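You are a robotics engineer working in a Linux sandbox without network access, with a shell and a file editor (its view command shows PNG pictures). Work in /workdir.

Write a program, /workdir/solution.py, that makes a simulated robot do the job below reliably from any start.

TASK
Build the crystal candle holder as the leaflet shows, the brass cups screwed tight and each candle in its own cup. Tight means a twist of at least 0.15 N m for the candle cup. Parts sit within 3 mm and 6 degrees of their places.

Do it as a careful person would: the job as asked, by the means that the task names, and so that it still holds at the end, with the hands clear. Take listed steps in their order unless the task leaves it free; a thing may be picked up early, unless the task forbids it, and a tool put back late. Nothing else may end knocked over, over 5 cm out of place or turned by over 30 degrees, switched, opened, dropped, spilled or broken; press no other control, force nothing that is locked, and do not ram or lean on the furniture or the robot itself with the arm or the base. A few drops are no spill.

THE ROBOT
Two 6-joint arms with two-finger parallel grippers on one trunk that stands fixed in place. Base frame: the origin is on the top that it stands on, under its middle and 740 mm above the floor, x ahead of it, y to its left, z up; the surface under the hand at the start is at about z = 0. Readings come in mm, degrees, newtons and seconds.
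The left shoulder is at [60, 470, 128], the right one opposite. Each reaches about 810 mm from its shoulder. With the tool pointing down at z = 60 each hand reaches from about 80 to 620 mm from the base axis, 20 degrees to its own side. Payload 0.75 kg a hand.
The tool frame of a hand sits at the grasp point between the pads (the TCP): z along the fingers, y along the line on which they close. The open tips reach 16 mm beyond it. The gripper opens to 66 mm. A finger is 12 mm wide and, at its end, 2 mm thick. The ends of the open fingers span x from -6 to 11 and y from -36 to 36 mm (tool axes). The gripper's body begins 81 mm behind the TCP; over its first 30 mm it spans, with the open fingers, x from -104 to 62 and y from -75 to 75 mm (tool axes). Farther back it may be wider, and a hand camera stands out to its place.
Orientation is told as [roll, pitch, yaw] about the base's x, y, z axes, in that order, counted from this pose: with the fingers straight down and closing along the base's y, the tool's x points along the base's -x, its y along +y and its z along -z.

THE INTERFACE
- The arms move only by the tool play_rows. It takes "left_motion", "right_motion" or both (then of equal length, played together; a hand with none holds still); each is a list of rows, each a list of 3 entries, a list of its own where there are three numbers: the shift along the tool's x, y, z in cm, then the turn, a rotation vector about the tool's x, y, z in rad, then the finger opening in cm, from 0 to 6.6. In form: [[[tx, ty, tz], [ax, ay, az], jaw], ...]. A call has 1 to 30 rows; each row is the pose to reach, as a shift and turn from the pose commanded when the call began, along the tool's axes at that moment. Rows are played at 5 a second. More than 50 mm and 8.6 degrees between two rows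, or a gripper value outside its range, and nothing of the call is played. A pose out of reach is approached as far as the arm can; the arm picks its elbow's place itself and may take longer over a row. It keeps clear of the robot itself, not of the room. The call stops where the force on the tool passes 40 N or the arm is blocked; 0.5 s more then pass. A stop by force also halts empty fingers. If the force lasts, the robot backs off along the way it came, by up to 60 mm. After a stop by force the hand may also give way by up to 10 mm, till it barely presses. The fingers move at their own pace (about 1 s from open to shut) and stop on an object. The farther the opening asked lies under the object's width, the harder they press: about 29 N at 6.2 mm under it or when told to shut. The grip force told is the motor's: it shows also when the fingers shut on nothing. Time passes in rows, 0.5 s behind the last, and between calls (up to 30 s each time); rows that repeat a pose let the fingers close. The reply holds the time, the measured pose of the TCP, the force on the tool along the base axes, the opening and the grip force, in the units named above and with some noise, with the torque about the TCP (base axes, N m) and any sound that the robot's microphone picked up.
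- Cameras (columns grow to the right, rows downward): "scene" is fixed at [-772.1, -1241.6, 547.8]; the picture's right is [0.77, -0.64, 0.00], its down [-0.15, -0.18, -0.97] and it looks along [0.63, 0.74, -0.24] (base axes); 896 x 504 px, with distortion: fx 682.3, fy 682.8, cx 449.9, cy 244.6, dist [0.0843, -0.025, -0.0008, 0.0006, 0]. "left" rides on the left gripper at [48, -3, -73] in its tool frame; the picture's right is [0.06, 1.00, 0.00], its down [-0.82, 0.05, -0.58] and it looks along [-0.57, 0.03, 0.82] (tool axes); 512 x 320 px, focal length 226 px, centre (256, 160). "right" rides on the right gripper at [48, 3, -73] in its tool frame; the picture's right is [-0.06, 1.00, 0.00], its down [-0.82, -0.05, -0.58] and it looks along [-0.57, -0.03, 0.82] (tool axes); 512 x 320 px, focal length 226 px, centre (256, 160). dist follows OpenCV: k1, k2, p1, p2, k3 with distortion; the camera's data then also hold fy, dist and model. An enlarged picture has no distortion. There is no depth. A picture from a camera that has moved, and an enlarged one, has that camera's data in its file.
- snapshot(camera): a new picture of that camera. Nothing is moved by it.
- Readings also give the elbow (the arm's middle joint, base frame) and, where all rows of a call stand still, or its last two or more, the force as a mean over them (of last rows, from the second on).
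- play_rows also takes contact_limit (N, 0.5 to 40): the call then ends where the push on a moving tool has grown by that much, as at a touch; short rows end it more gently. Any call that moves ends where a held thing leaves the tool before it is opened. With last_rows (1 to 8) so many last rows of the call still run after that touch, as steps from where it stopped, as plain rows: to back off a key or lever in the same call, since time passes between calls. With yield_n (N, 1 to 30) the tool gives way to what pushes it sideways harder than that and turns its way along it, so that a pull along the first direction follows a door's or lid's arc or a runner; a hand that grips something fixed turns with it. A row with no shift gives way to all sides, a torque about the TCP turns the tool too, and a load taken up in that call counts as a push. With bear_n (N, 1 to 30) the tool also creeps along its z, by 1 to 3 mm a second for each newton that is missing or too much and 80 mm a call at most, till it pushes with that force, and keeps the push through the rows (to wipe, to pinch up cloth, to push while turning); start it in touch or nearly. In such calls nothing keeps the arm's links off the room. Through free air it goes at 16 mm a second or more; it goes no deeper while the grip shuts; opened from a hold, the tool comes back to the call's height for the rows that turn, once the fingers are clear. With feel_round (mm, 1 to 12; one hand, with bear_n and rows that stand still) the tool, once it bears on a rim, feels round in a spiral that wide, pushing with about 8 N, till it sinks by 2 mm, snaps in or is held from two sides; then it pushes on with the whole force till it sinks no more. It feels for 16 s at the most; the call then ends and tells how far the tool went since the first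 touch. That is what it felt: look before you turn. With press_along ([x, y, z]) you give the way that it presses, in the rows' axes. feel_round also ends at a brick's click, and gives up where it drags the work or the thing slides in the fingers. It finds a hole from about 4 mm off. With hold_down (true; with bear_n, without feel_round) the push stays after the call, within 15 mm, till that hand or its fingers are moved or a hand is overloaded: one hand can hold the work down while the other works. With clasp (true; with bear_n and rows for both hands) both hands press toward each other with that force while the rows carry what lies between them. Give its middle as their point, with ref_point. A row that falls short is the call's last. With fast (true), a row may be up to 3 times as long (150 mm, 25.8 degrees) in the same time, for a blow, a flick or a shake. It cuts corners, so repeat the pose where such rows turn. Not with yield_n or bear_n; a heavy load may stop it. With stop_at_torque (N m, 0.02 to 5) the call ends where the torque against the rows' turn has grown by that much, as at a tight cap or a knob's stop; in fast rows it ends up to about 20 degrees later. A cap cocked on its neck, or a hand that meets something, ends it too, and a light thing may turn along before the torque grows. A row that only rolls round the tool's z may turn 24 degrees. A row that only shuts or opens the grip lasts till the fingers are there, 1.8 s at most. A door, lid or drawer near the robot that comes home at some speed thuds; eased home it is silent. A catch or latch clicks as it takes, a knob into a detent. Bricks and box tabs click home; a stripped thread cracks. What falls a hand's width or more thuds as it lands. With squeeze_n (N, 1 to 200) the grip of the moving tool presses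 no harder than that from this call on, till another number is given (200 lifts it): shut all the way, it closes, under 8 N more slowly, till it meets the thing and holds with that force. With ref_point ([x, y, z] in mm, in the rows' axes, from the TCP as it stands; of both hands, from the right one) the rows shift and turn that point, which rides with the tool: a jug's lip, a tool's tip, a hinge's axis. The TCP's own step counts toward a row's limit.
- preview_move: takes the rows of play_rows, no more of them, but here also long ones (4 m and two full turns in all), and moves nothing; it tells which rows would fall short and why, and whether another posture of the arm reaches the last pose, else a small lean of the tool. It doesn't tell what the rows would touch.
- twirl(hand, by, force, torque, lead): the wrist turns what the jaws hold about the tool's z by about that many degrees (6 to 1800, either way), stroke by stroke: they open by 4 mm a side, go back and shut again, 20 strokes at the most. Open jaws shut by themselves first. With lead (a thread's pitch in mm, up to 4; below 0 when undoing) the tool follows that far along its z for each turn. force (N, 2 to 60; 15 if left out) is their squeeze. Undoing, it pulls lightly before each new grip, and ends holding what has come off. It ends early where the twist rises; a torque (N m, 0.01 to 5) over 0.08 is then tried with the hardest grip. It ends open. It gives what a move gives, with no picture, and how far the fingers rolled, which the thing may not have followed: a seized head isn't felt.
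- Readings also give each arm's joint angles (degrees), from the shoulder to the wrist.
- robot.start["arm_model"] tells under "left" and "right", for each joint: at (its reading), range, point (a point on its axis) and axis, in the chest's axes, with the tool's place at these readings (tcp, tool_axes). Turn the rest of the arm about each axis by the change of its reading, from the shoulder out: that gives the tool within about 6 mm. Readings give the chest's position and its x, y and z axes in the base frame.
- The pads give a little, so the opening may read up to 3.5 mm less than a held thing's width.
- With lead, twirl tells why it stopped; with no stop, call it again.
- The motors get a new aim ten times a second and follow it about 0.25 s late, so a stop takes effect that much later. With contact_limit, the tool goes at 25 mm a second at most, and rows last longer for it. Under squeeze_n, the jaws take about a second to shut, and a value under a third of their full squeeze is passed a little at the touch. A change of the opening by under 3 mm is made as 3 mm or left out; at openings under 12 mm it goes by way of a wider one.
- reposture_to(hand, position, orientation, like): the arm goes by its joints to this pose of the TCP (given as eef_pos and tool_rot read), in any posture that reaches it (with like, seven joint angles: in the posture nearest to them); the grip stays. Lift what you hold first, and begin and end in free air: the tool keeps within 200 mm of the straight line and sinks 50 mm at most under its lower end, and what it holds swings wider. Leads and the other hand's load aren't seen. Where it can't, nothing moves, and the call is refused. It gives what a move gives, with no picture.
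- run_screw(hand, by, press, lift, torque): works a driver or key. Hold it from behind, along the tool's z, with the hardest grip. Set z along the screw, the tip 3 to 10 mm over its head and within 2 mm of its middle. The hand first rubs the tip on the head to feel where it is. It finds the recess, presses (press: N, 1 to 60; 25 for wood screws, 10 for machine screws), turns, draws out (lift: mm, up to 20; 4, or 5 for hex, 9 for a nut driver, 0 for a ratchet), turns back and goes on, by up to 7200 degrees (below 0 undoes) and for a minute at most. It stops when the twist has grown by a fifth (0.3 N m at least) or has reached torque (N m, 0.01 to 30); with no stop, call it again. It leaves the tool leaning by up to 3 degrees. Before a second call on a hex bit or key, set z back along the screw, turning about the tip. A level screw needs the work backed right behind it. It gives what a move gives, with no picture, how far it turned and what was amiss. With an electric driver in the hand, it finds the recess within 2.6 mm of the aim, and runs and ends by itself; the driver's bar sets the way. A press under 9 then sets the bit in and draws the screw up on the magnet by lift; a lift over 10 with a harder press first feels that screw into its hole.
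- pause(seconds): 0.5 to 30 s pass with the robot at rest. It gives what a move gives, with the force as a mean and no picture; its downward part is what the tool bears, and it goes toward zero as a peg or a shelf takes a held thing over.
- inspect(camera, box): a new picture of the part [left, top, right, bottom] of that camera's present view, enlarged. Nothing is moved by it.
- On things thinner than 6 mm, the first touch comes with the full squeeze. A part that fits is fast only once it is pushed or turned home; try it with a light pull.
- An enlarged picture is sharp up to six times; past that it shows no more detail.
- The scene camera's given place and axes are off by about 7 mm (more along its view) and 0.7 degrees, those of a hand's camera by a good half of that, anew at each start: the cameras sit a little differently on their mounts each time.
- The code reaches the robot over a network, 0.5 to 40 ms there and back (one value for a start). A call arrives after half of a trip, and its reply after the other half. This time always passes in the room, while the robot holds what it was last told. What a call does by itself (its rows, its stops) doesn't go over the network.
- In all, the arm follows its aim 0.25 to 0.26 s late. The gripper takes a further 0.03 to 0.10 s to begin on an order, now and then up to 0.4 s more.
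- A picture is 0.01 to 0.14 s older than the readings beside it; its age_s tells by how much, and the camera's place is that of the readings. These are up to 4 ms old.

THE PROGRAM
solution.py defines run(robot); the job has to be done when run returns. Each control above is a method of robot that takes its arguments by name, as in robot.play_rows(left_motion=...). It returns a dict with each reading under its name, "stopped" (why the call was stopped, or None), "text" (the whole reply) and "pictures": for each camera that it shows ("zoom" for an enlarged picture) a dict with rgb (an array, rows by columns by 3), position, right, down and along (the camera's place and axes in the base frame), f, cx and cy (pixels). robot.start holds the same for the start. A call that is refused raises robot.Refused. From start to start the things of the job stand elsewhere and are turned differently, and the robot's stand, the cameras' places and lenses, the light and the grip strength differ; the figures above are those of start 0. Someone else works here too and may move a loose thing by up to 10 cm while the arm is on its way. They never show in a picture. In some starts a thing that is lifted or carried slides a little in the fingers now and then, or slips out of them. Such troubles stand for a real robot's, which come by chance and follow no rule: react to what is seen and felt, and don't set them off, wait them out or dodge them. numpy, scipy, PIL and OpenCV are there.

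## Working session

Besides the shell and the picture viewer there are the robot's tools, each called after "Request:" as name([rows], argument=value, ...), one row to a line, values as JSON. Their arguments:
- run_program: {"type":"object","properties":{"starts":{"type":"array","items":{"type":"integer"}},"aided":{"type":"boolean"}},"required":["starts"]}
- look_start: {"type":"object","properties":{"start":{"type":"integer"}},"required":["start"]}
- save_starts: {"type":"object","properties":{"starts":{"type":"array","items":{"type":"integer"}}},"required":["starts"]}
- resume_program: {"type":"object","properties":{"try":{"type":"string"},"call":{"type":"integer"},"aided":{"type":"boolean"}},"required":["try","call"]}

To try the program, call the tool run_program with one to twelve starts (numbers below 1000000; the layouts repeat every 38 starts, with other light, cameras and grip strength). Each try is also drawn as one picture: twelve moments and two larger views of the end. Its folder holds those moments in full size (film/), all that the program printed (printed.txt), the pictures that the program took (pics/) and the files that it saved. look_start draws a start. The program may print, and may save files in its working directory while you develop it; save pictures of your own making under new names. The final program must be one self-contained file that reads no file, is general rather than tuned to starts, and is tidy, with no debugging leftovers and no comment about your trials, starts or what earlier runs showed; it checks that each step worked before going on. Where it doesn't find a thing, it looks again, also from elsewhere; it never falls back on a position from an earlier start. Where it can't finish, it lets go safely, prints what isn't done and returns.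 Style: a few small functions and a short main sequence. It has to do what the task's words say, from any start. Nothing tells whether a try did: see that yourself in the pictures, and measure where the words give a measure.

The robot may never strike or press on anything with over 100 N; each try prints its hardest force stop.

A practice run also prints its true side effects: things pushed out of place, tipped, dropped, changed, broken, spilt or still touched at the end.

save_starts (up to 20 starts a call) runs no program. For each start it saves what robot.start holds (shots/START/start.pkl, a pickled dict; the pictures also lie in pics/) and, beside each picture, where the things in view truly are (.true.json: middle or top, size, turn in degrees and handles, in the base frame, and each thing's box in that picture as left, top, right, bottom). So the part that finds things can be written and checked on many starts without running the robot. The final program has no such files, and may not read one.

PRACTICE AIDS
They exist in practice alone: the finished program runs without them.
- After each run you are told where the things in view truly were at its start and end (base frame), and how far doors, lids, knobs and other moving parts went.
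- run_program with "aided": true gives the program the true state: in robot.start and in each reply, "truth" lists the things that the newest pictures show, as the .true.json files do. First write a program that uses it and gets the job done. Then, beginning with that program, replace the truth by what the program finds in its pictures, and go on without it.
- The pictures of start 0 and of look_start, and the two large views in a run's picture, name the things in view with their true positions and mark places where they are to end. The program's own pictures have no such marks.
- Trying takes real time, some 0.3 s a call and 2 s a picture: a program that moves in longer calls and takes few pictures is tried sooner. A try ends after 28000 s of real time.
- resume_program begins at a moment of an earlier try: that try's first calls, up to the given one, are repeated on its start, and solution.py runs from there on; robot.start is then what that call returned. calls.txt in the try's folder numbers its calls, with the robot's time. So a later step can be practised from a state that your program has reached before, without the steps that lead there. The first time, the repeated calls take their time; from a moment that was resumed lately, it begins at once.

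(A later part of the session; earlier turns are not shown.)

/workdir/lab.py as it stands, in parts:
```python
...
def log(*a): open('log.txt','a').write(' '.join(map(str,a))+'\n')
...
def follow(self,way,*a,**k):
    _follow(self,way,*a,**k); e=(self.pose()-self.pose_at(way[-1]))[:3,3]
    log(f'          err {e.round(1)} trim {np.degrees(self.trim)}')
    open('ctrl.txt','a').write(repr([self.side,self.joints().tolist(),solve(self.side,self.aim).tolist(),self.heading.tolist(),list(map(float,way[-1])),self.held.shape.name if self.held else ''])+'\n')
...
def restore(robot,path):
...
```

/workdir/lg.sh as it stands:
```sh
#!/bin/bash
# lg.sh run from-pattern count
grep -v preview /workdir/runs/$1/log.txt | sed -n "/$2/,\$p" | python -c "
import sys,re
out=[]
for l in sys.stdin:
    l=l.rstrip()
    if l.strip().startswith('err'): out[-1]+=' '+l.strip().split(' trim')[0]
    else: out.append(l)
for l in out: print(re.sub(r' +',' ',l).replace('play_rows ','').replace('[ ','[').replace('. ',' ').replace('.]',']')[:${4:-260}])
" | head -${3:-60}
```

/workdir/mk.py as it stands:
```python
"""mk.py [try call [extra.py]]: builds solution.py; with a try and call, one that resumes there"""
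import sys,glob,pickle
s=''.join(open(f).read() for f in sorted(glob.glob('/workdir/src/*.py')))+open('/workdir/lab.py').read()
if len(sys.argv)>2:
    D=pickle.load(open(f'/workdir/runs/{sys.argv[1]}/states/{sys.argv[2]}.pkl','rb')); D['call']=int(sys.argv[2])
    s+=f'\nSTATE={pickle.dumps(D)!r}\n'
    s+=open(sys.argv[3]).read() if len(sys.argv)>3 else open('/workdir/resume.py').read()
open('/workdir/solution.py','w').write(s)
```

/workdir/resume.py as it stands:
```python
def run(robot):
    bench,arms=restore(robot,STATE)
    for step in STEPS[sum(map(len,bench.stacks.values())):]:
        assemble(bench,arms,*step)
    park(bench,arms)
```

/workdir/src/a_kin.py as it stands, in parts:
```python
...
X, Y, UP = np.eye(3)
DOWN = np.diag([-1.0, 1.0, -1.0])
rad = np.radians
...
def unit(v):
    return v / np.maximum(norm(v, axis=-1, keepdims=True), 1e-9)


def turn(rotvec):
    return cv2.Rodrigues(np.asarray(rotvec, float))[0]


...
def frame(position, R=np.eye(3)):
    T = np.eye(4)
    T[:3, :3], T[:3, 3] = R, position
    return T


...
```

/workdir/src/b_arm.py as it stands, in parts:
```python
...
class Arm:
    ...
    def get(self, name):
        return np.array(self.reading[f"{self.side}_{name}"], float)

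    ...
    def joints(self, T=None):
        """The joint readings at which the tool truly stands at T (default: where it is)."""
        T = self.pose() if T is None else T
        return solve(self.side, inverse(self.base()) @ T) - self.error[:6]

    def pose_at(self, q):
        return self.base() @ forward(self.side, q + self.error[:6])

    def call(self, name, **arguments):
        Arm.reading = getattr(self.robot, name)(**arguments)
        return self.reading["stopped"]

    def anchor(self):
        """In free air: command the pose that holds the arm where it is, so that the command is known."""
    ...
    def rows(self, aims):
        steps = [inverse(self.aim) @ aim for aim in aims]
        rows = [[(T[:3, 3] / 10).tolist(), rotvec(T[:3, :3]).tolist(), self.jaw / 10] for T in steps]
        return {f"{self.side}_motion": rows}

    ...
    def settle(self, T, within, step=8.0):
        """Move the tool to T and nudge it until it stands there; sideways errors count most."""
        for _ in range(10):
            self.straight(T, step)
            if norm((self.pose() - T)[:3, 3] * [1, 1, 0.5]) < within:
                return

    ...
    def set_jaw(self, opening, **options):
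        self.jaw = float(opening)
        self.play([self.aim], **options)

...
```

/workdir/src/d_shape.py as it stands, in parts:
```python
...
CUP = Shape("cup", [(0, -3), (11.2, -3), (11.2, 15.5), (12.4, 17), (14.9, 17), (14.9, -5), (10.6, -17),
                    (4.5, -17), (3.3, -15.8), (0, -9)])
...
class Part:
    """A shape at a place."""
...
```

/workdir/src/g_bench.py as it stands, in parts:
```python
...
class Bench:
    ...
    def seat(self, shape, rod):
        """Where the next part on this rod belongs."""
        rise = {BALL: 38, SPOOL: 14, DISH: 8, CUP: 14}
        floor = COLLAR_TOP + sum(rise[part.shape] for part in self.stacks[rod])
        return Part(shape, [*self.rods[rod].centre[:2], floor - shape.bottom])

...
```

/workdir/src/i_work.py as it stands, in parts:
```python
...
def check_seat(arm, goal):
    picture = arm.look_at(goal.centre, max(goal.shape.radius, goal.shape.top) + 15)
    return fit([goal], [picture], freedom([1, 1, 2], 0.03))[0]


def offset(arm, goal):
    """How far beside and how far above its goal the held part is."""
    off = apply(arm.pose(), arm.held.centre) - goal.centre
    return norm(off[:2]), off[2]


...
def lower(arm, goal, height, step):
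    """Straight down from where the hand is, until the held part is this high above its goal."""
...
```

View /workdir/runs/019_start38/film.png

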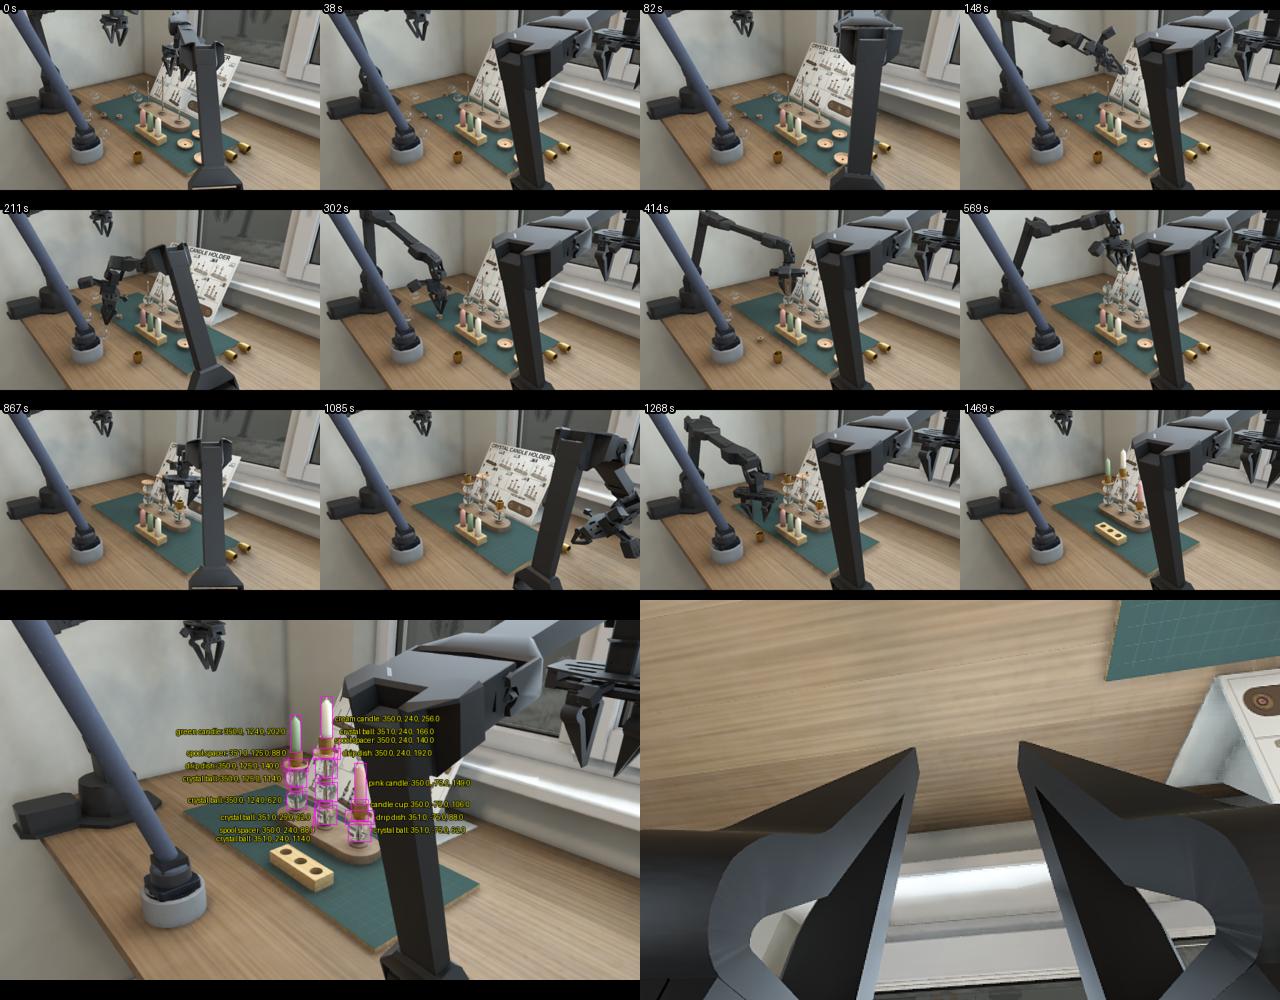

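```bash
cd /workdir; grep -E "STEP|plan|!!|RECOVER|FEEL|in hand|seat|twirl" runs/019_start38/log.txt | cut -c1-250 | sed 's/  */ /g' | sed -E 's/ world.*//' 
```

```text
STEP ball tall call 160 real 84
 plan 0.69 left ball [438.1 376.4 19.5] ax [0. 0. 1.] s 0.25 slant 55 -> [355.1 25.7 61.5]
 !! locate: a ball lies otherwise
 !! take: a ball lies otherwise
 plan 0.67 left ball [382.9 244.6 28.1] ax [0. 0. 1.] s 0.34 slant 55 -> [355.1 25.7 61.5]
 in hand ball [-0.8 0.3 7.8] ax [-0.82 -0. -0.57] s 0.39 moved [-0.85 0.33 1.58] [-0.14 0.16 0.2 ]
 seat ball [355.8 25.6 61.8] ax [-0. 0.02 1. ] s 0.35 off [ 0.73 -0.05 0.27]
STEP ball medium call 199 real 127
 plan 0.95 left ball [445.9 369.1 18.9] ax [0. 0. 1.] s 0.29 slant 35 -> [355.1 125.7 61.5]
 !! locate: a ball lies otherwise
 !! take: a ball lies otherwise
 plan 0.95 left ball [437.8 376.9 18.7] ax [0. 0. 1.] s 0.46 slant 35 -> [355.1 125.7 61.5]
 in hand ball [-1.8 0. 5.9] ax [-0.58 0.01 -0.81] s 0.39 moved [-1.14 0.01 1. ] [ 0.38 0.43 -0.27]
 seat ball [354.2 125.5 62. ] ax [0.01 0.03 1. ] s 0.34 off [-0.84 -0.18 0.55]
STEP ball short call 232 real 157
 plan 0.99 right ball [96.1 61.1 18.9] ax [0. 0. 1.] s 0.20 slant 15 -> [355.2 -74.3 61.5]
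 in hand ball [-1.6 0.2 2.6] ax [-0.3 0.04 -0.95] s 0.39 moved [-0.45 0.15 -1.13] [ 1.63 2.92 -0.41]
FEEL
 seat ball [355.5 -73.8 62.1] ax [-0.01 0. 1. ] s 0.38 off [0.37 0.49 0.61]
STEP spool tall call 269 real 201
 plan 0.55 left spool [172. 204.7 12.4] ax [-0.55 0.01 0.84] s 0.36 slant 35 -> [355.1 25.7 87.5]
 in hand spool [ 2.9 0.3 11.1] ax [-0.57 -0.01 -0.82] s 0.40 moved [ 0.95 0.33 -0.77] [-0.13 -0.43 0.09]
 seat spool [355.3 24.6 87.8] ax [0. 0. 1.] s 0.35 off [ 0.16 -1.04 0.27]
STEP spool medium call 304 real 239
 plan 0.65 left spool [212. 141.6 16.4] ax [0. 0. 1.] s 0.52 slant 0 -> [355.1 125.7 87.5]
 !! put: the left arm has no free way
RECOVER
 in hand spool [ 0.6 0.2 12.3] ax [ 0.02 0.01 -1. ] s 0.52 moved [-0.02 0.23 0.3 ] [ 0.33 -1.29 -0. ]
 in hand spool [ 1. 0.2 12. ] ax [-0.01 0. -1. ] s 0.51 moved [ 0.4 -0.01 -0.24] [-0.14 1.73 0.01]
 seat spool [128.7 -0.1 7.3] ax [-0.01 0.02 1. ] s 0.50 off [-1.27 -0.07 0.27]
 plan 0.63 left spool [368.1 337.4 16. ] ax [0. 0. 1.] s 0.46 slant 0 -> [355.1 125.7 87.5]
 !! put: the left arm has no free way
RECOVER
 in hand spool [ 0.5 0.3 11.8] ax [-0.02 0. -1. ] s 0.51 moved [0.49 0.29 0.88] [0.03 1.3 0. ]
 in hand spool [ 0.5 0.3 11.8] ax [-0.02 0. -1. ] s 0.48 moved [ 0.02 -0.01 0. ] [ 0.01 -0.49 -0. ]
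 seat spool [138.9 89. 6.7] ax [-0.02 -0.01 1. ] s 0.59 off [-1.06 -1.03 -0.31]
 plan 0.63 left spool [130. 0. 7.] ax [0. 0. 1.] s 0.00 slant 0 -> [355.1 125.7 87.5]
 !! put: the left arm has no free way
RECOVER
 in hand spool [-1.9 0.2 11.6] ax [ 0.01 0.01 -1. ] s 0.45 moved [-1.34 0.18 0.27] [ 0.53 -0.7 0. ]
 in hand spool [-2. 0.3 11.9] ax [ 0.01 -0.01 -1. ] s 0.49 moved [-0.02 0.14 0.25] [-0.67 0.1 -0.01]
 seat spool [129.3 -1. 6.7] ax [0.02 0.01 1. ] s 0.56 off [-0.72 -1.05 -0.27]
 plan 0.63 left spool [140. 90. 7.] ax [0. 0. 1.] s 0.00 slant 0 -> [355.1 125.7 87.5]
 in hand spool [-1.9 0.3 11.5] ax [ 0.01 0.01 -1. ] s 0.51 moved [-1.42 0.35 0.13] [ 0.27 -0.41 -0. ]
 seat spool [355.2 125. 87.6] ax [0.02 0.01 1. ] s 0.45 off [ 0.15 -0.7 0.13]
STEP ball tall call 452 real 347
 plan 0.95 left ball [113.3 229.4 18.8] ax [0. 0. 1.] s 0.14 slant 35 -> [355.1 25.7 113.5]
 in hand ball [-1.7 0.2 6.2] ax [-0.57 -0.01 -0.82] s 0.37 moved [-1.14 0.2 1.17] [ 0. 0.15 -0. ]
 seat ball [355.9 25.4 113.7] ax [-0.03 0.02 1. ] s 0.36 off [ 0.74 -0.24 0.23]
STEP ball medium call 483 real 370
 plan 0.99 left ball [240.4 424.1 18.7] ax [0. 0. 1.] s 0.21 slant 15 -> [355.1 125.7 113.5]
 in hand ball [0. 0.4 7.3] ax [-0.07 0. -1. ] s 0.42 moved [-0.95 0.39 0.75] [ 0.52 -10.91 -0.06]
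 in hand ball [-0.1 0.4 7.3] ax [-0.07 0.01 -1. ] s 0.39 moved [-0.08 -0. 0.02] [ 0.37 -0.2 -0.03]
 seat ball [354.9 125.9 114. ] ax [-0.03 0.02 1. ] s 0.41 off [-0.2 0.23 0.53]
STEP spool tall call 514 real 394
 plan 0.50 left spool [130. 0. 7.] ax [0. 0. 1.] s 0.00 slant 15 -> [355.1 25.7 139.5]
 !! put: the left arm has no free way
RECOVER
 in hand spool [-1.2 0.3 11.9] ax [ 0.26 -0.01 -0.97] s 0.51 moved [-0.57 0.29 -0.31] [ 0.16 -0.1 0.04]
 in hand spool [-1.3 0.3 11.9] ax [ 0.27 -0.01 -0.96] s 0.51 moved [-0.1 0.04 -0.01] [-0.3 -0.46 -0.08]
 seat spool [129.5 -0.9 7.3] ax [-0.01 -0.01 1. ] s 0.57 off [-0.5 -0.91 0.33]
 plan 0.50 left spool [130. 0. 7.] ax [0. 0. 1.] s 0.00 slant 15 -> [355.1 25.7 139.5]
 in hand spool [-1.9 0.2 10.4] ax [ 0.26 0. -0.96] s 0.43 moved [-1. 0.23 -0.21] [ 0.23 -0.12 0.06]
 seat spool [354.9 25. 139.5] ax [-0. -0.02 1. ] s 0.40 off [-0.17 -0.73 0.01]
STEP ball tall call 595 real 441
 plan 0.95 left ball [ 92.1 342.9 18.9] ax [0. 0. 1.] s 0.23 slant 15 -> [355.1 25.7 165.5]
 in hand ball [0.4 0.2 7.4] ax [ 0.28 0.01 -0.96] s 0.44 moved [-0.17 0.24 0.08] [ 0.44 -1.94 0.11]
 seat ball [354.9 24.9 165.8] ax [-0. -0.04 1. ] s 0.51 off [-0.17 -0.77 0.27]
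STEP dish tall call 625 real 463
 plan 0.78 right dish [ 277.9 -184.4 16.2] ax [0. 0. 1.] s 0.45 slant 15 -> [355.1 25.7 191.5]
 in hand dish [ 0.4 -0. 12.3] ax [-0.25 0.01 -0.97] s 0.50 moved [ 0.32 -0. -0.41] [ 0.09 -0.22 -0.03]
 seat dish [354.9 26.1 192.1] ax [0. 0. 1.] s 0.51 off [-0.22 0.38 0.58]
STEP dish medium call 659 real 492
 plan 0.31 right dish [ 363.9 -173.3 16.2] ax [0. 0. 1.] s 0.45 slant 55 -> [355.1 125.7 139.5]
 in hand dish [ 3.9 -0.2 12.3] ax [-0.82 -0. -0.58] s 0.43 moved [-1.04 -0.15 0.75] [ 0.03 -0.39 -0.04]
 seat dish [355.3 126.2 139.6] ax [0. 0. 1.] s 0.43 off [0.23 0.55 0.13]
STEP dish short call 691 real 525
 plan 0.87 right dish [ 260.7 -277.2 16.1] ax [0. 0. 1.] s 0.40 slant 0 -> [355.2 -74.3 87.5]
 in hand dish [-0.2 -0. 11.7] ax [ 0. 0. -1.] s 0.61 moved [ 0.01 -0.02 -0.56] [0.23 0.14 0. ]
 seat dish [355.5 -73.5 87.9] ax [-0. 0.01 1. ] s 0.62 off [0.37 0.78 0.44]
STEP cup short call 715 real 553
 plan 0.99 right cup [ 108.9 -139.7 17.1] ax [0. 0. 1.] s 0.47 slant 6 -> [355.2 -74.3 105.5]
 in hand cup [ 2.4 -0. 17.3] ax [-0.11 0.01 -0.99] s 0.44 moved [ 0.33 -0. -0.74] [ 0.29 0.08 -0.03]
 #741 t776 r twirl {'hand': 'right', 'by': 1800, 'force': 15, 'torque': 0.25, 'lead': 1.0} r0 p[356.4 -77.1 124.1] q[ 51. 29. 69. 5. 84. 145.] F[2.5 3.5 0.6] M[-0.02 0.04 0.02] w65.9 ['fingers rolled: 431.0', 'strokes: 5']
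 #743 t867 r twirl {'hand': 'right', 'by': 1800, 'force': 15, 'torque': 0.25, 'lead': 1.0} r0 p[357.2 -72.5 118.8] q[ 51. 30. 68. 5. 84. -20.] F[-1.8 0. -0.5] M[ 0.06 0.01 -0.03] w65.8 ['fingers rolled: 897.0', 'strokes: 7', 'stopped: the 
 seat cup [354.9 -74.3 105.6] ax [-0. -0.01 1. ] s 0.54 off [-0.28 0. 0.05]
STEP cup medium call 749 real 749
 plan 0.82 right cup [ 347.8 -319.5 15. ] ax [-0.04 -1. 0. ] s 0.35 slant 55 -> [130. -50. 17.]
 in hand cup [ 7. 0. 10.9] ax [-0.8 -0. -0.6] s 0.53 moved [ 0.63 0. -1.34] [-0.26 -2.21 0.36]
 seat cup [129.5 -48.8 17.2] ax [-0. 0. 1.] s 0.52 off [-0.5 1.22 0.16]
 plan 0.99 left cup [130. -50. 17.] ax [0. 0. 1.] s 0.00 slant 6 -> [355.1 125.7 157.5]
 in hand cup [ 0.7 0.3 15.9] ax [-0.11 -0. -0.99] s 0.43 moved [-0.73 0.29 0.16] [-0.66 0.36 0.07]
 #809 t1018 l twirl {'hand': 'left', 'by': 1800, 'force': 15, 'torque': 0.25, 'lead': 1.0} r0 p[352.5 126.5 166.8] q[-51. 15. 82. 2. 80. 149.] F[ 2.7 -3.7 0.6] M[ 0.04 -0.01 0.03] w65.8 ['fingers rolled: 730.0', 'strokes: 5']
 #811 t1041 l twirl {'hand': 'left', 'by': 1800, 'force': 15, 'torque': 0.25, 'lead': 1.0} r0 p[347.8 123.9 163.3] q[-51. 15. 83. 2. 79. -30.] F[ 0.2 -2.6 1.9] M[-0.06 0.03 0. ] w37.9 ['fingers rolled: 0.0', 'strokes: 0', 'stopped: the gr
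 seat cup [355.1 125.5 159.5] ax [ 0.01 -0. 1. ] s 0.47 off [-0.01 -0.17 2.03]
STEP cup tall call 817 real 951
 plan 0.65 right cup [ 422.5 -320.9 14.5] ax [-0.04 -1. 0. ] s 0.35 slant 55 -> [130. -50. 17.]
 !! locate: a cup lies otherwise
 !! take: a cup lies otherwise
 !! choose: no cup is within reach
 !! choose: no cup is within reach
RECOVER
 plan 0.63 right cup [ 422.7 -321.1 14.3] ax [-0.05 -1. 0. ] s 0.35 slant 55 -> [130. -50. 17.]
 in hand cup [ 6.3 -0. 9.4] ax [-0.79 0. -0.62] s 0.48 moved [ 0.63 -0.01 -0.93] [ 0.03 -2.97 -0.03]
 seat cup [129.3 -48.3 17.2] ax [ 0. -0. 1.] s 0.53 off [-0.72 1.68 0.22]
 plan 0.84 left cup [130. -50. 17.] ax [0. 0. 1.] s 0.00 slant 6 -> [355.1 25.7 209.5]
 !! put: the left arm was stopped: out of reach
RECOVER
 in hand cup [ 1. 0.2 18.1] ax [-0.11 -0. -0.99] s 0.44 moved [-0.74 0.19 0.2 ] [ 0.07 -0.01 -0.01]
 in hand cup [ 1.1 0.3 18.1] ax [-0.11 -0.01 -0.99] s 0.50 moved [0.09 0.08 0.04] [-0.22 0.01 0.02]
 seat cup [128.9 -0.2 17.6] ax [0.01 0. 1. ] s 0.53 off [-1.06 -0.22 0.56]
 plan 0.84 left cup [130. 0. 17.] ax [0. 0. 1.] s 0.00 slant 6 -> [355.1 25.7 209.5]
 in hand cup [ 1.6 0.2 18.6] ax [-0.1 -0. -0.99] s 0.45 moved [-0.84 0.19 0.05] [-0.02 0.06 0. ]
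 #1085 t1342 l twirl {'hand': 'left', 'by': 1800, 'force': 15, 'torque': 0.25, 'lead': 1.0} r0 p[357.4 33.2 217.3] q[-55. 39. 32. -1. 108. 89.] F[-2.8 5.2 -3.6] M[ 0.17 0.08 -0.02] w37.9 ['fingers rolled: 151.0', 'strokes: 3', 'stopped: the
 seat cup [355. 24.1 212.4] ax [-0. 0.01 1. ] s 0.47 off [-0.1 -1.57 2.86]
STEP candle short pink call 1091 real 1213
 plan 0.99 right candle [225. -11.3 59.4] ax [0. 0. 1.] s 0.33 slant 15 -> [355.2 -74.3 147.5]
 in hand candle [ 3.4 -0.1 27.2] ax [-0.23 0.01 -0.97] s 0.38 moved [-1.38 -0.1 1.14] [ 0.58 -1.43 -0.15]
 seat candle [352. -73.5 146.6] ax [ 0.11 -0.05 0.99] s 0.38 off [-3.12 0.81 -0.93]
STEP candle medium green call 1124 real 1246
 plan 0.95 left candle [225. -56.3 59.4] ax [0. 0. 1.] s 0.31 slant 35 -> [355.1 125.7 199.5]
 in hand candle [12. 0.4 23.1] ax [-0.54 -0.01 -0.84] s 0.52 moved [-0.24 0.43 0.66] [-0.57 -2.03 0.39]
 seat candle [356. 124.6 199.8] ax [ 0.08 -0.01 1. ] s 0.40 off [ 0.95 -1.05 0.28]
STEP candle tall cream call 1171 real 1297
 plan 0.97 left candle [ 225. -101.3 59.4] ax [0. 0. 1.] s 0.37 slant 25 -> [355.1 25.7 251.5]
 in hand candle [ 6. 0.3 19.6] ax [-0.42 -0.02 -0.91] s 0.43 moved [-1.55 0.33 -1.97] [-0.73 -0.22 0.34]
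 seat candle [356.5 24.9 251.1] ax [ 0.11 -0.02 0.99] s 0.39 off [ 1.36 -0.78 -0.36]
```

```bash
cd /workdir; grep -B4 -A3 -E "twirl" runs/019_start38/log.txt | grep -v " err " | sed 's/  */ /g' | cut -c1-600; grep -B8 "out of reach" runs/019_start38/log.txt | sed 's/  */ /g' | cut -c1-500 | tail -12
```

```text
 #739 t709 r play_rows r2 p[354.5 -74.3 130.7] q[ 51. 29. 67. 5. 86. -104.] F[5.5 5.1 0.3] M[-0.01 0.04 0.05] w28.8 
 #740 t710 r play_rows r1 p[354.4 -74.3 128.9] q[ 52. 29. 67. 4. 86. -104.] F[1.8 2.2 0.6] M[0.02 0.06 0.05] w28.8 
 #741 t776 r twirl {'hand': 'right', 'by': 1800, 'force': 15, 'torque': 0.25, 'lead': 1.0} r0 p[356.4 -77.1 124.1] q[ 51. 29. 69. 5. 84. 145.] F[2.5 3.5 0.6] M[-0.02 0.04 0.02] w65.9 ['fingers rolled: 431.0', 'strokes: 5']
 #743 t867 r twirl {'hand': 'right', 'by': 1800, 'force': 15, 'torque': 0.25, 'lead': 1.0} r0 p[357.2 -72.5 118.8] q[ 51. 30. 68. 5. 84. -20.] F[-1.8 0. -0.5] M[ 0.06 0.01 -0.03] w65.8 ['fingers rolled: 897.0', 'strokes: 7', 'stopped: the twist at the wrist rose to the torque asked for']
 #745 t868 r pause {'seconds': 0.5} r0 p[357.2 -72.5 118.8] q[ 51. 30. 68. 5. 84. -20.] F[-0.6 -0.4 -0.6] M[ 0.04 -0.03 -0.04] w65.8 
 #746 t868 r reposture_to r0 p[357.4 -72.2 118.8] q[ 51. 30. 68. 5. 83. -20.] F[2.2 1.4 0.3] M[-0.04 0.05 -0.03] w65.8 
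 #747 t869 r play_rows r1 p[357.5 -72.2 118.9] q[ 51. 30. 68. 5. 83. -20.] F[ 0.5 0.5 -0.2] M[0.01 0.01 0.04] w43.8 
--
 #807 t945 l play_rows r2 p[354.7 125.4 180.7] q[-50. 15. 79. 2. 82. -38.] F[-0.1 -0.7 3. ] M[ 0.05 0.01 -0.03] w29.0 
 #808 t946 l play_rows r1 p[354.1 126.3 179.9] q[-50. 15. 79. 2. 82. -38.] F[ 0.7 -1.2 0.9] M[-0.09 -0.01 0.02] w29.0 
 #809 t1018 l twirl {'hand': 'left', 'by': 1800, 'force': 15, 'torque': 0.25, 'lead': 1.0} r0 p[352.5 126.5 166.8] q[-51. 15. 82. 2. 80. 149.] F[ 2.7 -3.7 0.6] M[ 0.04 -0.01 0.03] w65.8 ['fingers rolled: 730.0', 'strokes: 5']
 #811 t1041 l twirl {'hand': 'left', 'by': 1800, 'force': 15, 'torque': 0.25, 'lead': 1.0} r0 p[347.8 123.9 163.3] q[-51. 15. 83. 2. 79. -30.] F[ 0.2 -2.6 1.9] M[-0.06 0.03 0. ] w37.9 ['fingers rolled: 0.0', 'strokes: 0', 'stopped: the grip shut on nothing']
 #813 t1042 l pause {'seconds': 0.5} r0 p[347.3 124. 163.3] q[-51. 15. 83. 2. 79. -30.] F[-1.9 -0.6 2.6] M[-0.22 0.12 0. ] w37.4 
 #814 t1043 l reposture_to r0 p[343.9 125.2 163.3] q[-51. 15. 83. 1. 79. -30.] F[-5.4 4. 3.2] M[-0.35 0.07 0.06] w35.8 
 #815 t1044 l play_rows r1 p[346.2 124.5 163.5] q[-51. 15. 83. 2. 79. -30.] F[ 0. 0.2 -1.4] M[0.01 0.06 0.02] w43.4 
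--
 #1083 t1284 l play_rows r2 p[355.2 26.4 241.5] q[-56. 39. 29. -2. 108. 2.] F[ 1.1 0.4 -0.7] M[0.04 0.02 0.05] w28.6 
 #1084 t1286 l play_rows r4 p[356. 25.9 231.2] q[-56. 38. 32. -2. 106. 2.] F[ 5.2 -6.4 5. ] M[0.12 0.13 0.03] w28.6 
 #1085 t1342 l twirl {'hand': 'left', 'by': 1800, 'force': 15, 'torque': 0.25, 'lead': 1.0} r0 p[357.4 33.2 217.3] q[-55. 39. 32. -1. 108. 89.] F[-2.8 5.2 -3.6] M[ 0.17 0.08 -0.02] w37.9 ['fingers rolled: 151.0', 'strokes: 3', 'stopped: the grip shut on nothing']
 #1087 t1343 l pause {'seconds': 0.5} r0 p[357.6 33.2 217.5] q[-55. 40. 31. -1. 109. 89.] F[-3.8 7. -6.4] M[ 0.13 0.08 -0.01] w37.5 
 #1088 t1343 l reposture_to r0 p[357.7 33.3 217.4] q[-55. 40. 31. -1. 109. 89.] F[ 2.4 -2.4 -0.7] M[0.18 0.1 0.03] w37.5 
 #1089 t1344 l play_rows r1 p[358. 32.8 217.1] q[-55. 40. 31. -1. 109. 89.] F[ 3.2 -5. 1.7] M[ 0.06 0.06 -0.01] w43.5 
 locate cup [129.1 -48.4 17.2] ax [0. 0. 1.] s 0.55 moved [-0.03 0.05 -0.02]
 #1043 t1242 l play_rows r4 p[128.1 -48.6 36.8] q[-84. 38. 69. 5. 74. -88.] F[ 0. -0.7 2.1] M[ 0.02 0.04 -0.02] w43.4 
 err [-1. -0.2 0.7] trim [ 0.19 0.13 0.77 0.15 -0.27 -0.04]
 #1044 t1242 l play_rows r1 p[128.4 -48.4 35.7] q[-84. 38. 69. 5. 74. -88.] F[-0.3 2. 2. ] M[-0.03 0.02 0.01] w43.4 
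 err [-0.7 -0. -0.5] trim [ 0.21 0.12 0.72 0.22 -0.21 -0.18]
 #1045 t1243 l play_rows r1 p[129. -49.1 35.2] q[-84. 38. 69. 5. 73. -88.] F[-0.6 -0.4 4.3] M[-0.08 -0.03 -0.07] w28.4 
 #1046 t1245 l play_rows r5 p[130.8 -45.5 62.8] q[-84. 37. 66. 5. 79. -88.] F[-0.4 -1.3 -2.9] M[-0.06 -0.03 0.03] w28.4 
 err [ 1.6 2.9 -8.4] trim [ 0.13 -0.2 0.18 0.01 0.04 -0.09]
 #1048 t1248 l play_rows r13 p[321.4 49. 291.2] q[-58. 38. 18. -1. 122. -5.] F[-1.5 2.2 -3.4] M[-0.01 -0.03 0.05] w28.4 ['left hand out of reach, approached as far as the arm can: row 11 (row 11: the arm is stretched; short by 22.0 mm and 5.0 degrees)']
 #1049 t1249 l pause {'seconds': 0.5} r0 p[321.3 49. 291.4] q[-58. 38. 18. -1. 122. -5.] F[-1.7 1.5 -2.9] M[-0.03 -0.07 0.03] w28.4 
 #1050 t1250 l reposture_to r0 p[321.3 49. 291.5] q[-58. 38. 18. -1. 122. -5.] F[ 0.5 -1.3 -1.5] M[ 0.02 -0.01 0.04] w28.4 
 !! put: the left arm was stopped: out of reach
```

```bash
cd /workdir; cat > x.py <<'E'
def run(robot):
    bench,arms=restore(robot,STATE); arm=arms[1]; goal=bench.seat(CUP,'short')
    arm.jaw=0; arm.held=Part(CUP,[2.4,0,17.3],unit(np.array([-.11,.01,-.99]))); arm.anchor()
    lower(arm,goal,1,3); log(offset(arm,goal))
    def raw(aims,**o):
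        st=arm.call('play_rows',**arm.rows(aims),**o); arm.aim=aims[-1]
        if st: arm.anchor()
        return st
    def turn_by(deg,rowdeg,**o):
        n=int(abs(deg)/rowdeg+.99); A=arm.aim
        return raw([A@frame([0,0,rad(deg)*(i+1)/n/6.28],turn(rad(deg)*(i+1)/n*UP)) for i in range(n)],**o)
    def centre(q6):
        q=arm.joints(frame(goal.centre+UP*19,DOWN)); q[5]=rad(q6); arm.follow([q]); arm.settle(arm.pose_at(q),.8,4)
    arm.set_jaw(44)
    for k in range(7):
        centre(-150)
        arm.set_jaw(0,squeeze_n=8)
        st=turn_by(300,24,stop_at_torque=0.1)
        if st: break
        arm.set_jaw(44)
        check_seat(arm,goal)
    arm.set_jaw(44); check_seat(arm,goal)
    for sq in (5,8,12):
        centre(-100); arm.set_jaw(0,squeeze_n=sq); log('squeeze',sq,arm.get('finger_force'))
        for d in (1,1,1,1,2,2,4,8): turn_by(d,2)
        arm.set_jaw(44)
    centre(-100); arm.set_jaw(0,squeeze_n=200); log('undo',arm.get('finger_force'))
    for d in (1,1,1,1,1,1,2,2): turn_by(-d,2)
    log('redo')
    for d in (4,2,2,2,2,2,2,4,4,8,16,32): turn_by(d,2)
    arm.set_jaw(44); check_seat(arm,goal)
E
python mk.py 019_start38 715 x.py
```

```text
(no output)
```

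Request:
resume_program(try="019_start38", call=740)

```text
start 38: the program ran to its end; ended at 790 s after 87 calls; force stops 0; side effects: none; picture: runs/020_start38/film.png
truly, at the start (base frame, mm): crystal ball middle [378.0, 244.0, 28.0], turned 121.0 degrees; spool spacer middle [167.0, 204.0, 12.0], turned -165.0 degrees; crystal ball middle [91.0, 61.0, 19.0], turned -144.0 degrees; drip dish middle [273.0, -185.0, 16.0], turned -32.0 degrees; green candle middle [220.0, -57.0, 59.0], turned -90.0 degrees; crystal ball middle [236.0, 424.0, 19.0], turned -102.0 degrees; spool spacer middle [207.0, 141.0, 16.0], turned -25.0 degrees; crystal ball middle [109.0, 229.0, 19.0], turned 178.0 degrees; spool spacer middle [363.0, 337.0, 16.0], turned 49.0 degrees; drip dish middle [256.0, -278.0, 16.0], turned 173.0 degrees; cream candle middle [220.0, -102.0, 59.0], turned -90.0 degrees; crystal ball middle [433.0, 376.0, 19.0], turned -125.0 degrees; drip dish middle [359.0, -174.0, 16.0], turned -83.0 degrees; pink candle middle [220.0, -12.0, 59.0], turned -90.0 degrees; candle cup middle [104.0, -140.0, 17.0], turned -51.0 degrees; candle cup middle [343.0, -320.0, 15.0], turned 178.0 degrees
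truly, at the end (base frame, mm): crystal ball middle [351.0, 24.0, 62.0], turned 91.0 degrees; spool spacer middle [350.0, 24.0, 88.0], turned -15.0 degrees; crystal ball middle [352.0, -76.0, 62.0], turned 54.0 degrees; drip dish middle [350.0, 25.0, 192.0], turned -16.0 degrees; green candle middle [220.0, -57.0, 59.0], turned -90.0 degrees; crystal ball middle [350.0, 124.0, 114.0], turned -177.0 degrees; spool spacer middle [351.0, 23.0, 140.0], turned -28.0 degrees; crystal ball middle [351.0, 24.0, 114.0], turned 163.0 degrees; spool spacer middle [351.0, 124.0, 88.0], turned 34.0 degrees; crystal ball middle [351.0, 24.0, 166.0], turned -145.0 degrees; drip dish middle [352.0, -75.0, 88.0], turned 173.0 degrees; cream candle middle [220.0, -102.0, 59.0], turned -90.0 degrees; crystal ball middle [349.0, 124.0, 62.0], turned 160.0 degrees; drip dish middle [349.0, 124.0, 140.0], turned -85.0 degrees; pink candle middle [220.0, -12.0, 59.0], turned -90.0 degrees; candle cup middle [351.0, -76.0, 109.0], turned -33.0 degrees
```

```bash
cd /workdir; ./lg.sh 020_start38 . 200 330 | sed -E 's/^ #[0-9]+ //; s/q\[.* (-?[0-9]+)\] F/q6 \1 F/; s/the commanded pose is now the measured one//'
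```

```text
t711 r pause {'seconds': 0.5} r0 p[354.2 -74.5 128.7] q6 -104 F[1.2 3.1 0 ] M[-0.03 0.07 0.06] w28.8
t712 r reposture_to r0 p[354.3 -74.4 128.7] q6 -104 F[0.1 1 -0.8] M[0.05 0.05 -0.01] w28.8
t713 r r2 p[354.5 -74.1 127.1] q6 -104 F[0.4 1.1 4.6] M[-0.09 0.13 -0.01] w28.8 err [0.2 0.2 3.1]
t714 r r2 p[354.4 -74.2 127 ] q6 -104 F[2.3 2.4 8.5] M[-0.15 0.1 0.01] w28.8 err [0.1 0.2 3.1]
t714 r r2 p[354.4 -74.1 127 ] q6 -104 F[0.5 2.7 7.9] M[-0.08 0.03 -0.06] w28.7 err [0.1 0.2 3.1]
t715 r r2 p[354.4 -74.2 127 ] q6 -104 F[-2.1 -3.2 4.1] M[0.02 -0.02 -0.03] w28.7 err [0.1 0.2 3.1]
(np.float64(0.1792626853423502), np.float64(4.0631630175953575))
t716 r r1 p[354.3 -74 123.6] q6 -104 F[-1.1 -0.8 0.6] M[-0.01 0.06 0 ] w43.7
t718 r r7 p[356.3 -74.3 123.4] q6 -150 F[4.2 5.8 0.8] M[-0.02 0.05 -0.03] w43.7 err [1.2 0.1 -1.1]
t719 r r1 p[355.3 -75 123.4] q6 -150 F[4 5.6 0.7] M[-0.04 0.03 -0.05] w43.7 err [0.1 -0.7 -1.1]
t720 r r1 p[353.6 -75.1 123.7] q6 -150 F[-2.7 -4.1 -1.9] M[0.03 0 0.03] w43.7 err [-1.6 -0.8 -0.8]
t721 r r1 p[354.4 -74 125.9] q6 -150 F[-2.9 -4.9 -1.7] M[0.04 0.02 0.02] w43.7 err [-0.8 0.3 1.4]
t721 r r1 p[355 -72.3 126 ] q6 -150 F[1.1 0.8 1.2] M[0.1 0.08 0.08] w43.7 err [-0.1 2 1.5]
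t722 r r1 p[355.1 -73 125.9] q6 -150 F[0.6 0.3 1.5] M[0.06 0.03 -0.01] w43.7 err [-0 1.3 1.4]
t723 r r1 p[355.6 -74.2 125.5] q6 -150 F[2.3 2.5 1.5] M[-0.05 0.08 -0.04] w43.7 err [0.5 0.1 1 ]
t724 r {'squeeze_n': 8} r1 p[355.8 -74.1 124 ] q6 -150 F[2 4.9 1.3] M[-0.04 0.02 -0.05] w29.3
t725 r {'stop_at_torque': 0.1} r13 p[358.4 -74.4 125.4] q6 -147 F[1.1 0.3 -0.6] M[0.91 0.03 0.07] w28.8 ['stopped in row 2 (right hand): the torque grew by the amount asked; ']
t726 r pause {'seconds': 0.5} r0 p[358.3 -74.5 125.5] q6 -147 F[1.5 0.1 0 ] M[0.88 0 0.06] w28.8
t727 r reposture_to r0 p[358.2 -74.4 125.5] q6 -147 F[0.1 -1.1 -1.6] M[0.72 -0.05 0.14] w28.8
t728 r r1 p[358.9 -74.7 125.6] q6 -147 F[1.2 1 -0.7] M[0.04 0.06 0.02] w43.8
 seat cup [356.7 -74.5 108.6] ax [0.02 -0 1 ] s 0.45 off [1.59 -0.18 3.1 ]
t730 r r6 p[354.5 -75.2 126.9] q6 -100 F[-2.9 -4.5 -1.2] M[0.04 -0.02 0.05] w43.8 err [-0.6 -0.9 2.4]
t730 r r1 p[354.3 -74.1 126.3] q6 -100 F[-2.1 -4.4 -0.2] M[-0.07 -0.02 0.04] w43.8 err [-0.8 0.2 1.8]
t731 r r1 p[356.1 -73 126.4] q6 -100 F[0.1 -0.7 0.3] M[-0.12 0.01 -0.01] w43.8 err [0.9 1.3 1.9]
t732 r r1 p[355.2 -74.6 124.7] q6 -100 F[-1.4 0 1.1] M[0.05 -0.01 0.01] w43.8 err [0.1 -0.3 0.2]
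t734 r {'squeeze_n': 5} r1 p[355.9 -73.9 122.8] q6 -100 F[-1.2 0.5 -0.2] M[0.18 -0.12 0.03] w29.8
squeeze 5 5.0
t734 r r1 p[355.9 -73.9 122.8] q6 -99 F[1.2 1.5 1.5] M[0.07 -0.04 0.07] w29.8
t735 r r1 p[355.9 -73.9 122.8] q6 -98 F[0.1 1.6 0.2] M[0.1 -0.07 0.1 ] w29.8
t736 r r1 p[355.9 -73.8 122.8] q6 -97 F[-1.9 -1.1 -0.1] M[0.13 -0.07 0.07] w29.8
t737 r r1 p[355.9 -73.8 122.9] q6 -96 F[-1.9 0.3 0.2] M[0.13 -0.11 0.08] w29.8
t737 r r1 p[355.9 -73.8 122.9] q6 -94 F[-0.2 1.2 0.1] M[0.1 -0.08 0.06] w29.8
t738 r r1 p[355.9 -73.8 122.8] q6 -92 F[0.5 0.3 0.1] M[0.11 -0.07 0.13] w29.8
t739 r r2 p[355.9 -73.7 122.8] q6 -88 F[1.2 1.3 -0.2] M[0.11 -0.09 0.07] w29.8
t740 r r4 p[356 -73.7 122.8] q6 -80 F[0.9 1 -0.4] M[0.08 -0.06 0.07] w29.8
t741 r r1 p[354.9 -75.3 122.8] q6 -80 F[-1.5 -1.8 0.4] M[0.09 -0.01 0.04] w43.8
t742 r r3 p[355.6 -74.2 123.1] q6 -100 F[0 -0.3 0 ] M[-0.05 -0.01 -0.04] w43.8 err [0.4 0.1 -1.4]
t743 r r1 p[355.8 -74.8 124.8] q6 -100 F[2 0.9 -1.1] M[0.01 0.04 -0.06] w43.8 err [0.7 -0.5 0.3]
t744 r r1 p[356.2 -73.4 123.7] q6 -100 F[2.9 4.1 -0.5] M[0.01 -0.05 -0.06] w43.8 err [1.1 0.9 -0.8]
t745 r r1 p[355.6 -74 124.5] q6 -100 F[2.9 4.8 0.4] M[-0.01 -0.07 -0.03] w43.8 err [0.4 0.3 0 ]
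t746 r {'squeeze_n': 8} r1 p[355.1 -73.5 124.6] q6 -100 F[4.2 5.7 0.2] M[-0.04 0.06 0.01] w29.0
squeeze 8 6.7
t747 r r1 p[355.1 -73.6 124.5] q6 -100 F[3.3 5.4 -0.5] M[0.08 -0.08 0.04] w28.8
t748 r r1 p[354.9 -73.5 124.6] q6 -99 F[5.5 5.1 -0.1] M[0.03 -0.01 0.07] w28.8
t748 r r1 p[354.9 -73.4 124.7] q6 -98 F[2.1 3 -0.3] M[0.08 -0.01 0.08] w28.8
t749 r r1 p[354.9 -73.4 124.8] q6 -97 F[1.3 2 -0.2] M[0.09 0.01 0.06] w28.8
t750 r r1 p[354.8 -73.5 124.8] q6 -95 F[6.5 7.9 -0.8] M[-0.05 0.12 0.06] w28.8
t751 r r1 p[354.8 -73.3 124.9] q6 -93 F[2.3 1.9 -0.8] M[0.02 -0.04 0.11] w28.8
t752 r r2 p[354.8 -73.1 125.2] q6 -89 F[1.8 1.5 -0.6] M[0.1 -0.01 0.04] w28.8
t753 r r4 p[354.9 -73 125.4] q6 -81 F[4.6 4.6 0.1] M[0.01 0.04 0.06] w28.8
t754 r r1 p[353.9 -74.4 125.2] q6 -80 F[3.3 2.7 -0.2] M[0.06 0 0.07] w44.0
t755 r r3 p[353.8 -74.6 125.4] q6 -100 F[-1.2 -2.5 -0.9] M[0 0.03 -0.05] w44.0 err [-1.3 -0.2 0.9]
t756 r r1 p[354 -74.4 125.4] q6 -100 F[-1.5 -1.8 -1.1] M[-0.03 0.04 -0.04] w44.0 err [-1.1 -0.1 0.9]
t756 r r1 p[354.3 -74.4 125.5] q6 -100 F[-2.3 -4.4 -0.2] M[0.02 0.04 -0.05] w44.0 err [-0.8 -0.1 1 ]
t757 r r1 p[354.8 -74.3 125.3] q6 -100 F[-2.7 -2.5 -0.7] M[-0.04 0.05 0.03] w44.0 err [-0.4 0 0.8]
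t759 r {'squeeze_n': 12} r1 p[356.4 -74.7 125.1] q6 -100 F[-3.8 -3.1 1 ] M[0.05 0.02 0 ] w29.5
squeeze 12 9.6
t759 r r1 p[356.4 -74.7 125.1] q6 -100 F[-3.8 -5.8 0.7] M[0.12 -0.05 0.08] w29.5
t760 r r1 p[356.4 -74.7 125.1] q6 -98 F[-4.8 -6.1 0.5] M[0.1 -0.05 0.08] w29.5
t761 r r1 p[356.5 -74.7 125.1] q6 -97 F[-5.1 -5.1 0.5] M[0.09 0 0.06] w29.5
t762 r r1 p[356.5 -74.7 125.1] q6 -97 F[-4.6 -5.9 0.4] M[0.08 -0.01 0.08] w29.5
t762 r r1 p[356.5 -74.8 125.1] q6 -94 F[-4.3 -4.7 0.9] M[0.11 -0.04 0.11] w29.5
t763 r r1 p[356.5 -74.8 125.1] q6 -92 F[-2.3 -3.9 1.6] M[-0.03 0.02 0.04] w29.5
t764 r r2 p[356.5 -74.7 125.1] q6 -89 F[-2.4 -3.2 0.9] M[0.05 0.01 0.04] w29.5
t765 r r4 p[356.6 -74.6 125.1] q6 -81 F[-5.1 -5 -0.2] M[0.02 0 0.06] w29.5
t766 r r1 p[356.9 -74.2 124.8] q6 -81 F[-2.3 -3.3 0.6] M[-0.03 0.04 0.01] w43.5
t767 r r3 p[357.2 -73.7 124.8] q6 -100 F[3.2 4.3 1 ] M[-0.04 0 -0.05] w43.5 err [2.1 0.6 0.3]
t768 r r1 p[355.3 -74.5 123.4] q6 -100 F[2.9 3.8 0.1] M[0.09 0.02 -0.05] w43.5 err [0.2 -0.2 -1.1]
t769 r {'squeeze_n': 200} r1 p[355.6 -74.3 123.5] q6 -100 F[4.8 6 1 ] M[0.01 0.07 -0.03] w29.1
undo 27.4
t770 r r1 p[355.6 -74.3 123.5] q6 -101 F[4.5 4.7 -0.9] M[0.02 0.09 -0.05] w29.0
t770 r r1 p[355.6 -74.3 123.5] q6 -102 F[4.1 5.7 0.3] M[0.03 0.11 -0.1 ] w29.0
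t771 r r1 p[355.5 -74.3 123.6] q6 -103 F[3.1 2.5 -0.6] M[-0.04 -0.07 -0.08] w29.0
t772 r r1 p[355.5 -74.3 123.6] q6 -104 F[3.9 5.8 -0.3] M[0.02 0.09 -0.08] w29.0
t772 r r1 p[355.5 -74.4 123.6] q6 -105 F[5 5.9 -0.4] M[-0.13 -0.01 -0.08] w29.0
t773 r r1 p[355.5 -74.4 123.6] q6 -106 F[4.5 5.9 -0.4] M[0 0.09 -0.05] w29.0
t774 r r1 p[355.5 -74.4 123.6] q6 -108 F[2.9 3.5 -0.1] M[-0.05 -0.04 -0.07] w29.0
t775 r r1 p[355.4 -74.5 123.6] q6 -110 F[3.7 5.2 0.3] M[0.03 0.07 -0.05] w29.0
redo
t776 r r2 p[355.4 -74.4 123.6] q6 -107 F[5.3 5.4 0.3] M[-0.07 0 0.05] w29.0
t776 r r1 p[355.4 -74.4 123.6] q6 -105 F[4.5 4.6 -0.3] M[-0.01 0.1 0.09] w29.0
t777 r r1 p[355.4 -74.4 123.6] q6 -103 F[5.4 4.6 -0.4] M[-0.09 0.05 0.1 ] w29.0
t778 r r1 p[355.4 -74.3 123.6] q6 -101 F[5.6 5 -1.2] M[-0.1 -0.02 0.11] w29.0
t778 r r1 p[355.4 -74.3 123.6] q6 -99 F[3.8 5.9 0.1] M[-0.17 0 0.1 ] w29.0
t779 r r1 p[355.4 -74.3 123.6] q6 -97 F[5 5.5 -0.3] M[-0.2 0.05 0.05] w29.0
t780 r r1 p[355.4 -74.3 123.6] q6 -95 F[2.2 1.3 -2.1] M[0.04 -0.15 0.11] w29.0
t781 r r2 p[355.4 -74.3 123.6] q6 -91 F[3.8 4 0 ] M[0.01 -0.12 0.09] w29.0
t782 r r2 p[355.4 -74.3 123.6] q6 -87 F[5.5 5.6 0.3] M[-0.25 0.07 0.1 ] w29.0
t783 r r4 p[355.5 -74.2 123.6] q6 -79 F[4.1 3.7 -1.9] M[0.1 -0.03 0.09] w29.0
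t785 r r8 p[355.7 -74.2 123.6] q6 -63 F[1.3 2.2 0 ] M[0.07 -0.02 0.09] w29.0
t789 r r16 p[356 -74.4 123.6] q6 -31 F[4 3 -0.9] M[0.05 -0.12 0.08] w29.0
t790 r r1 p[354.5 -75.2 123.8] q6 -31 F[2.1 2.3 -0.4] M[-0.01 -0.03 0.06] w44.0
 seat cup [356.3 -75.1 108.1] ax [-0.02 -0.01 1 ] s 0.42 off [1.16 -0.82 2.56]
```

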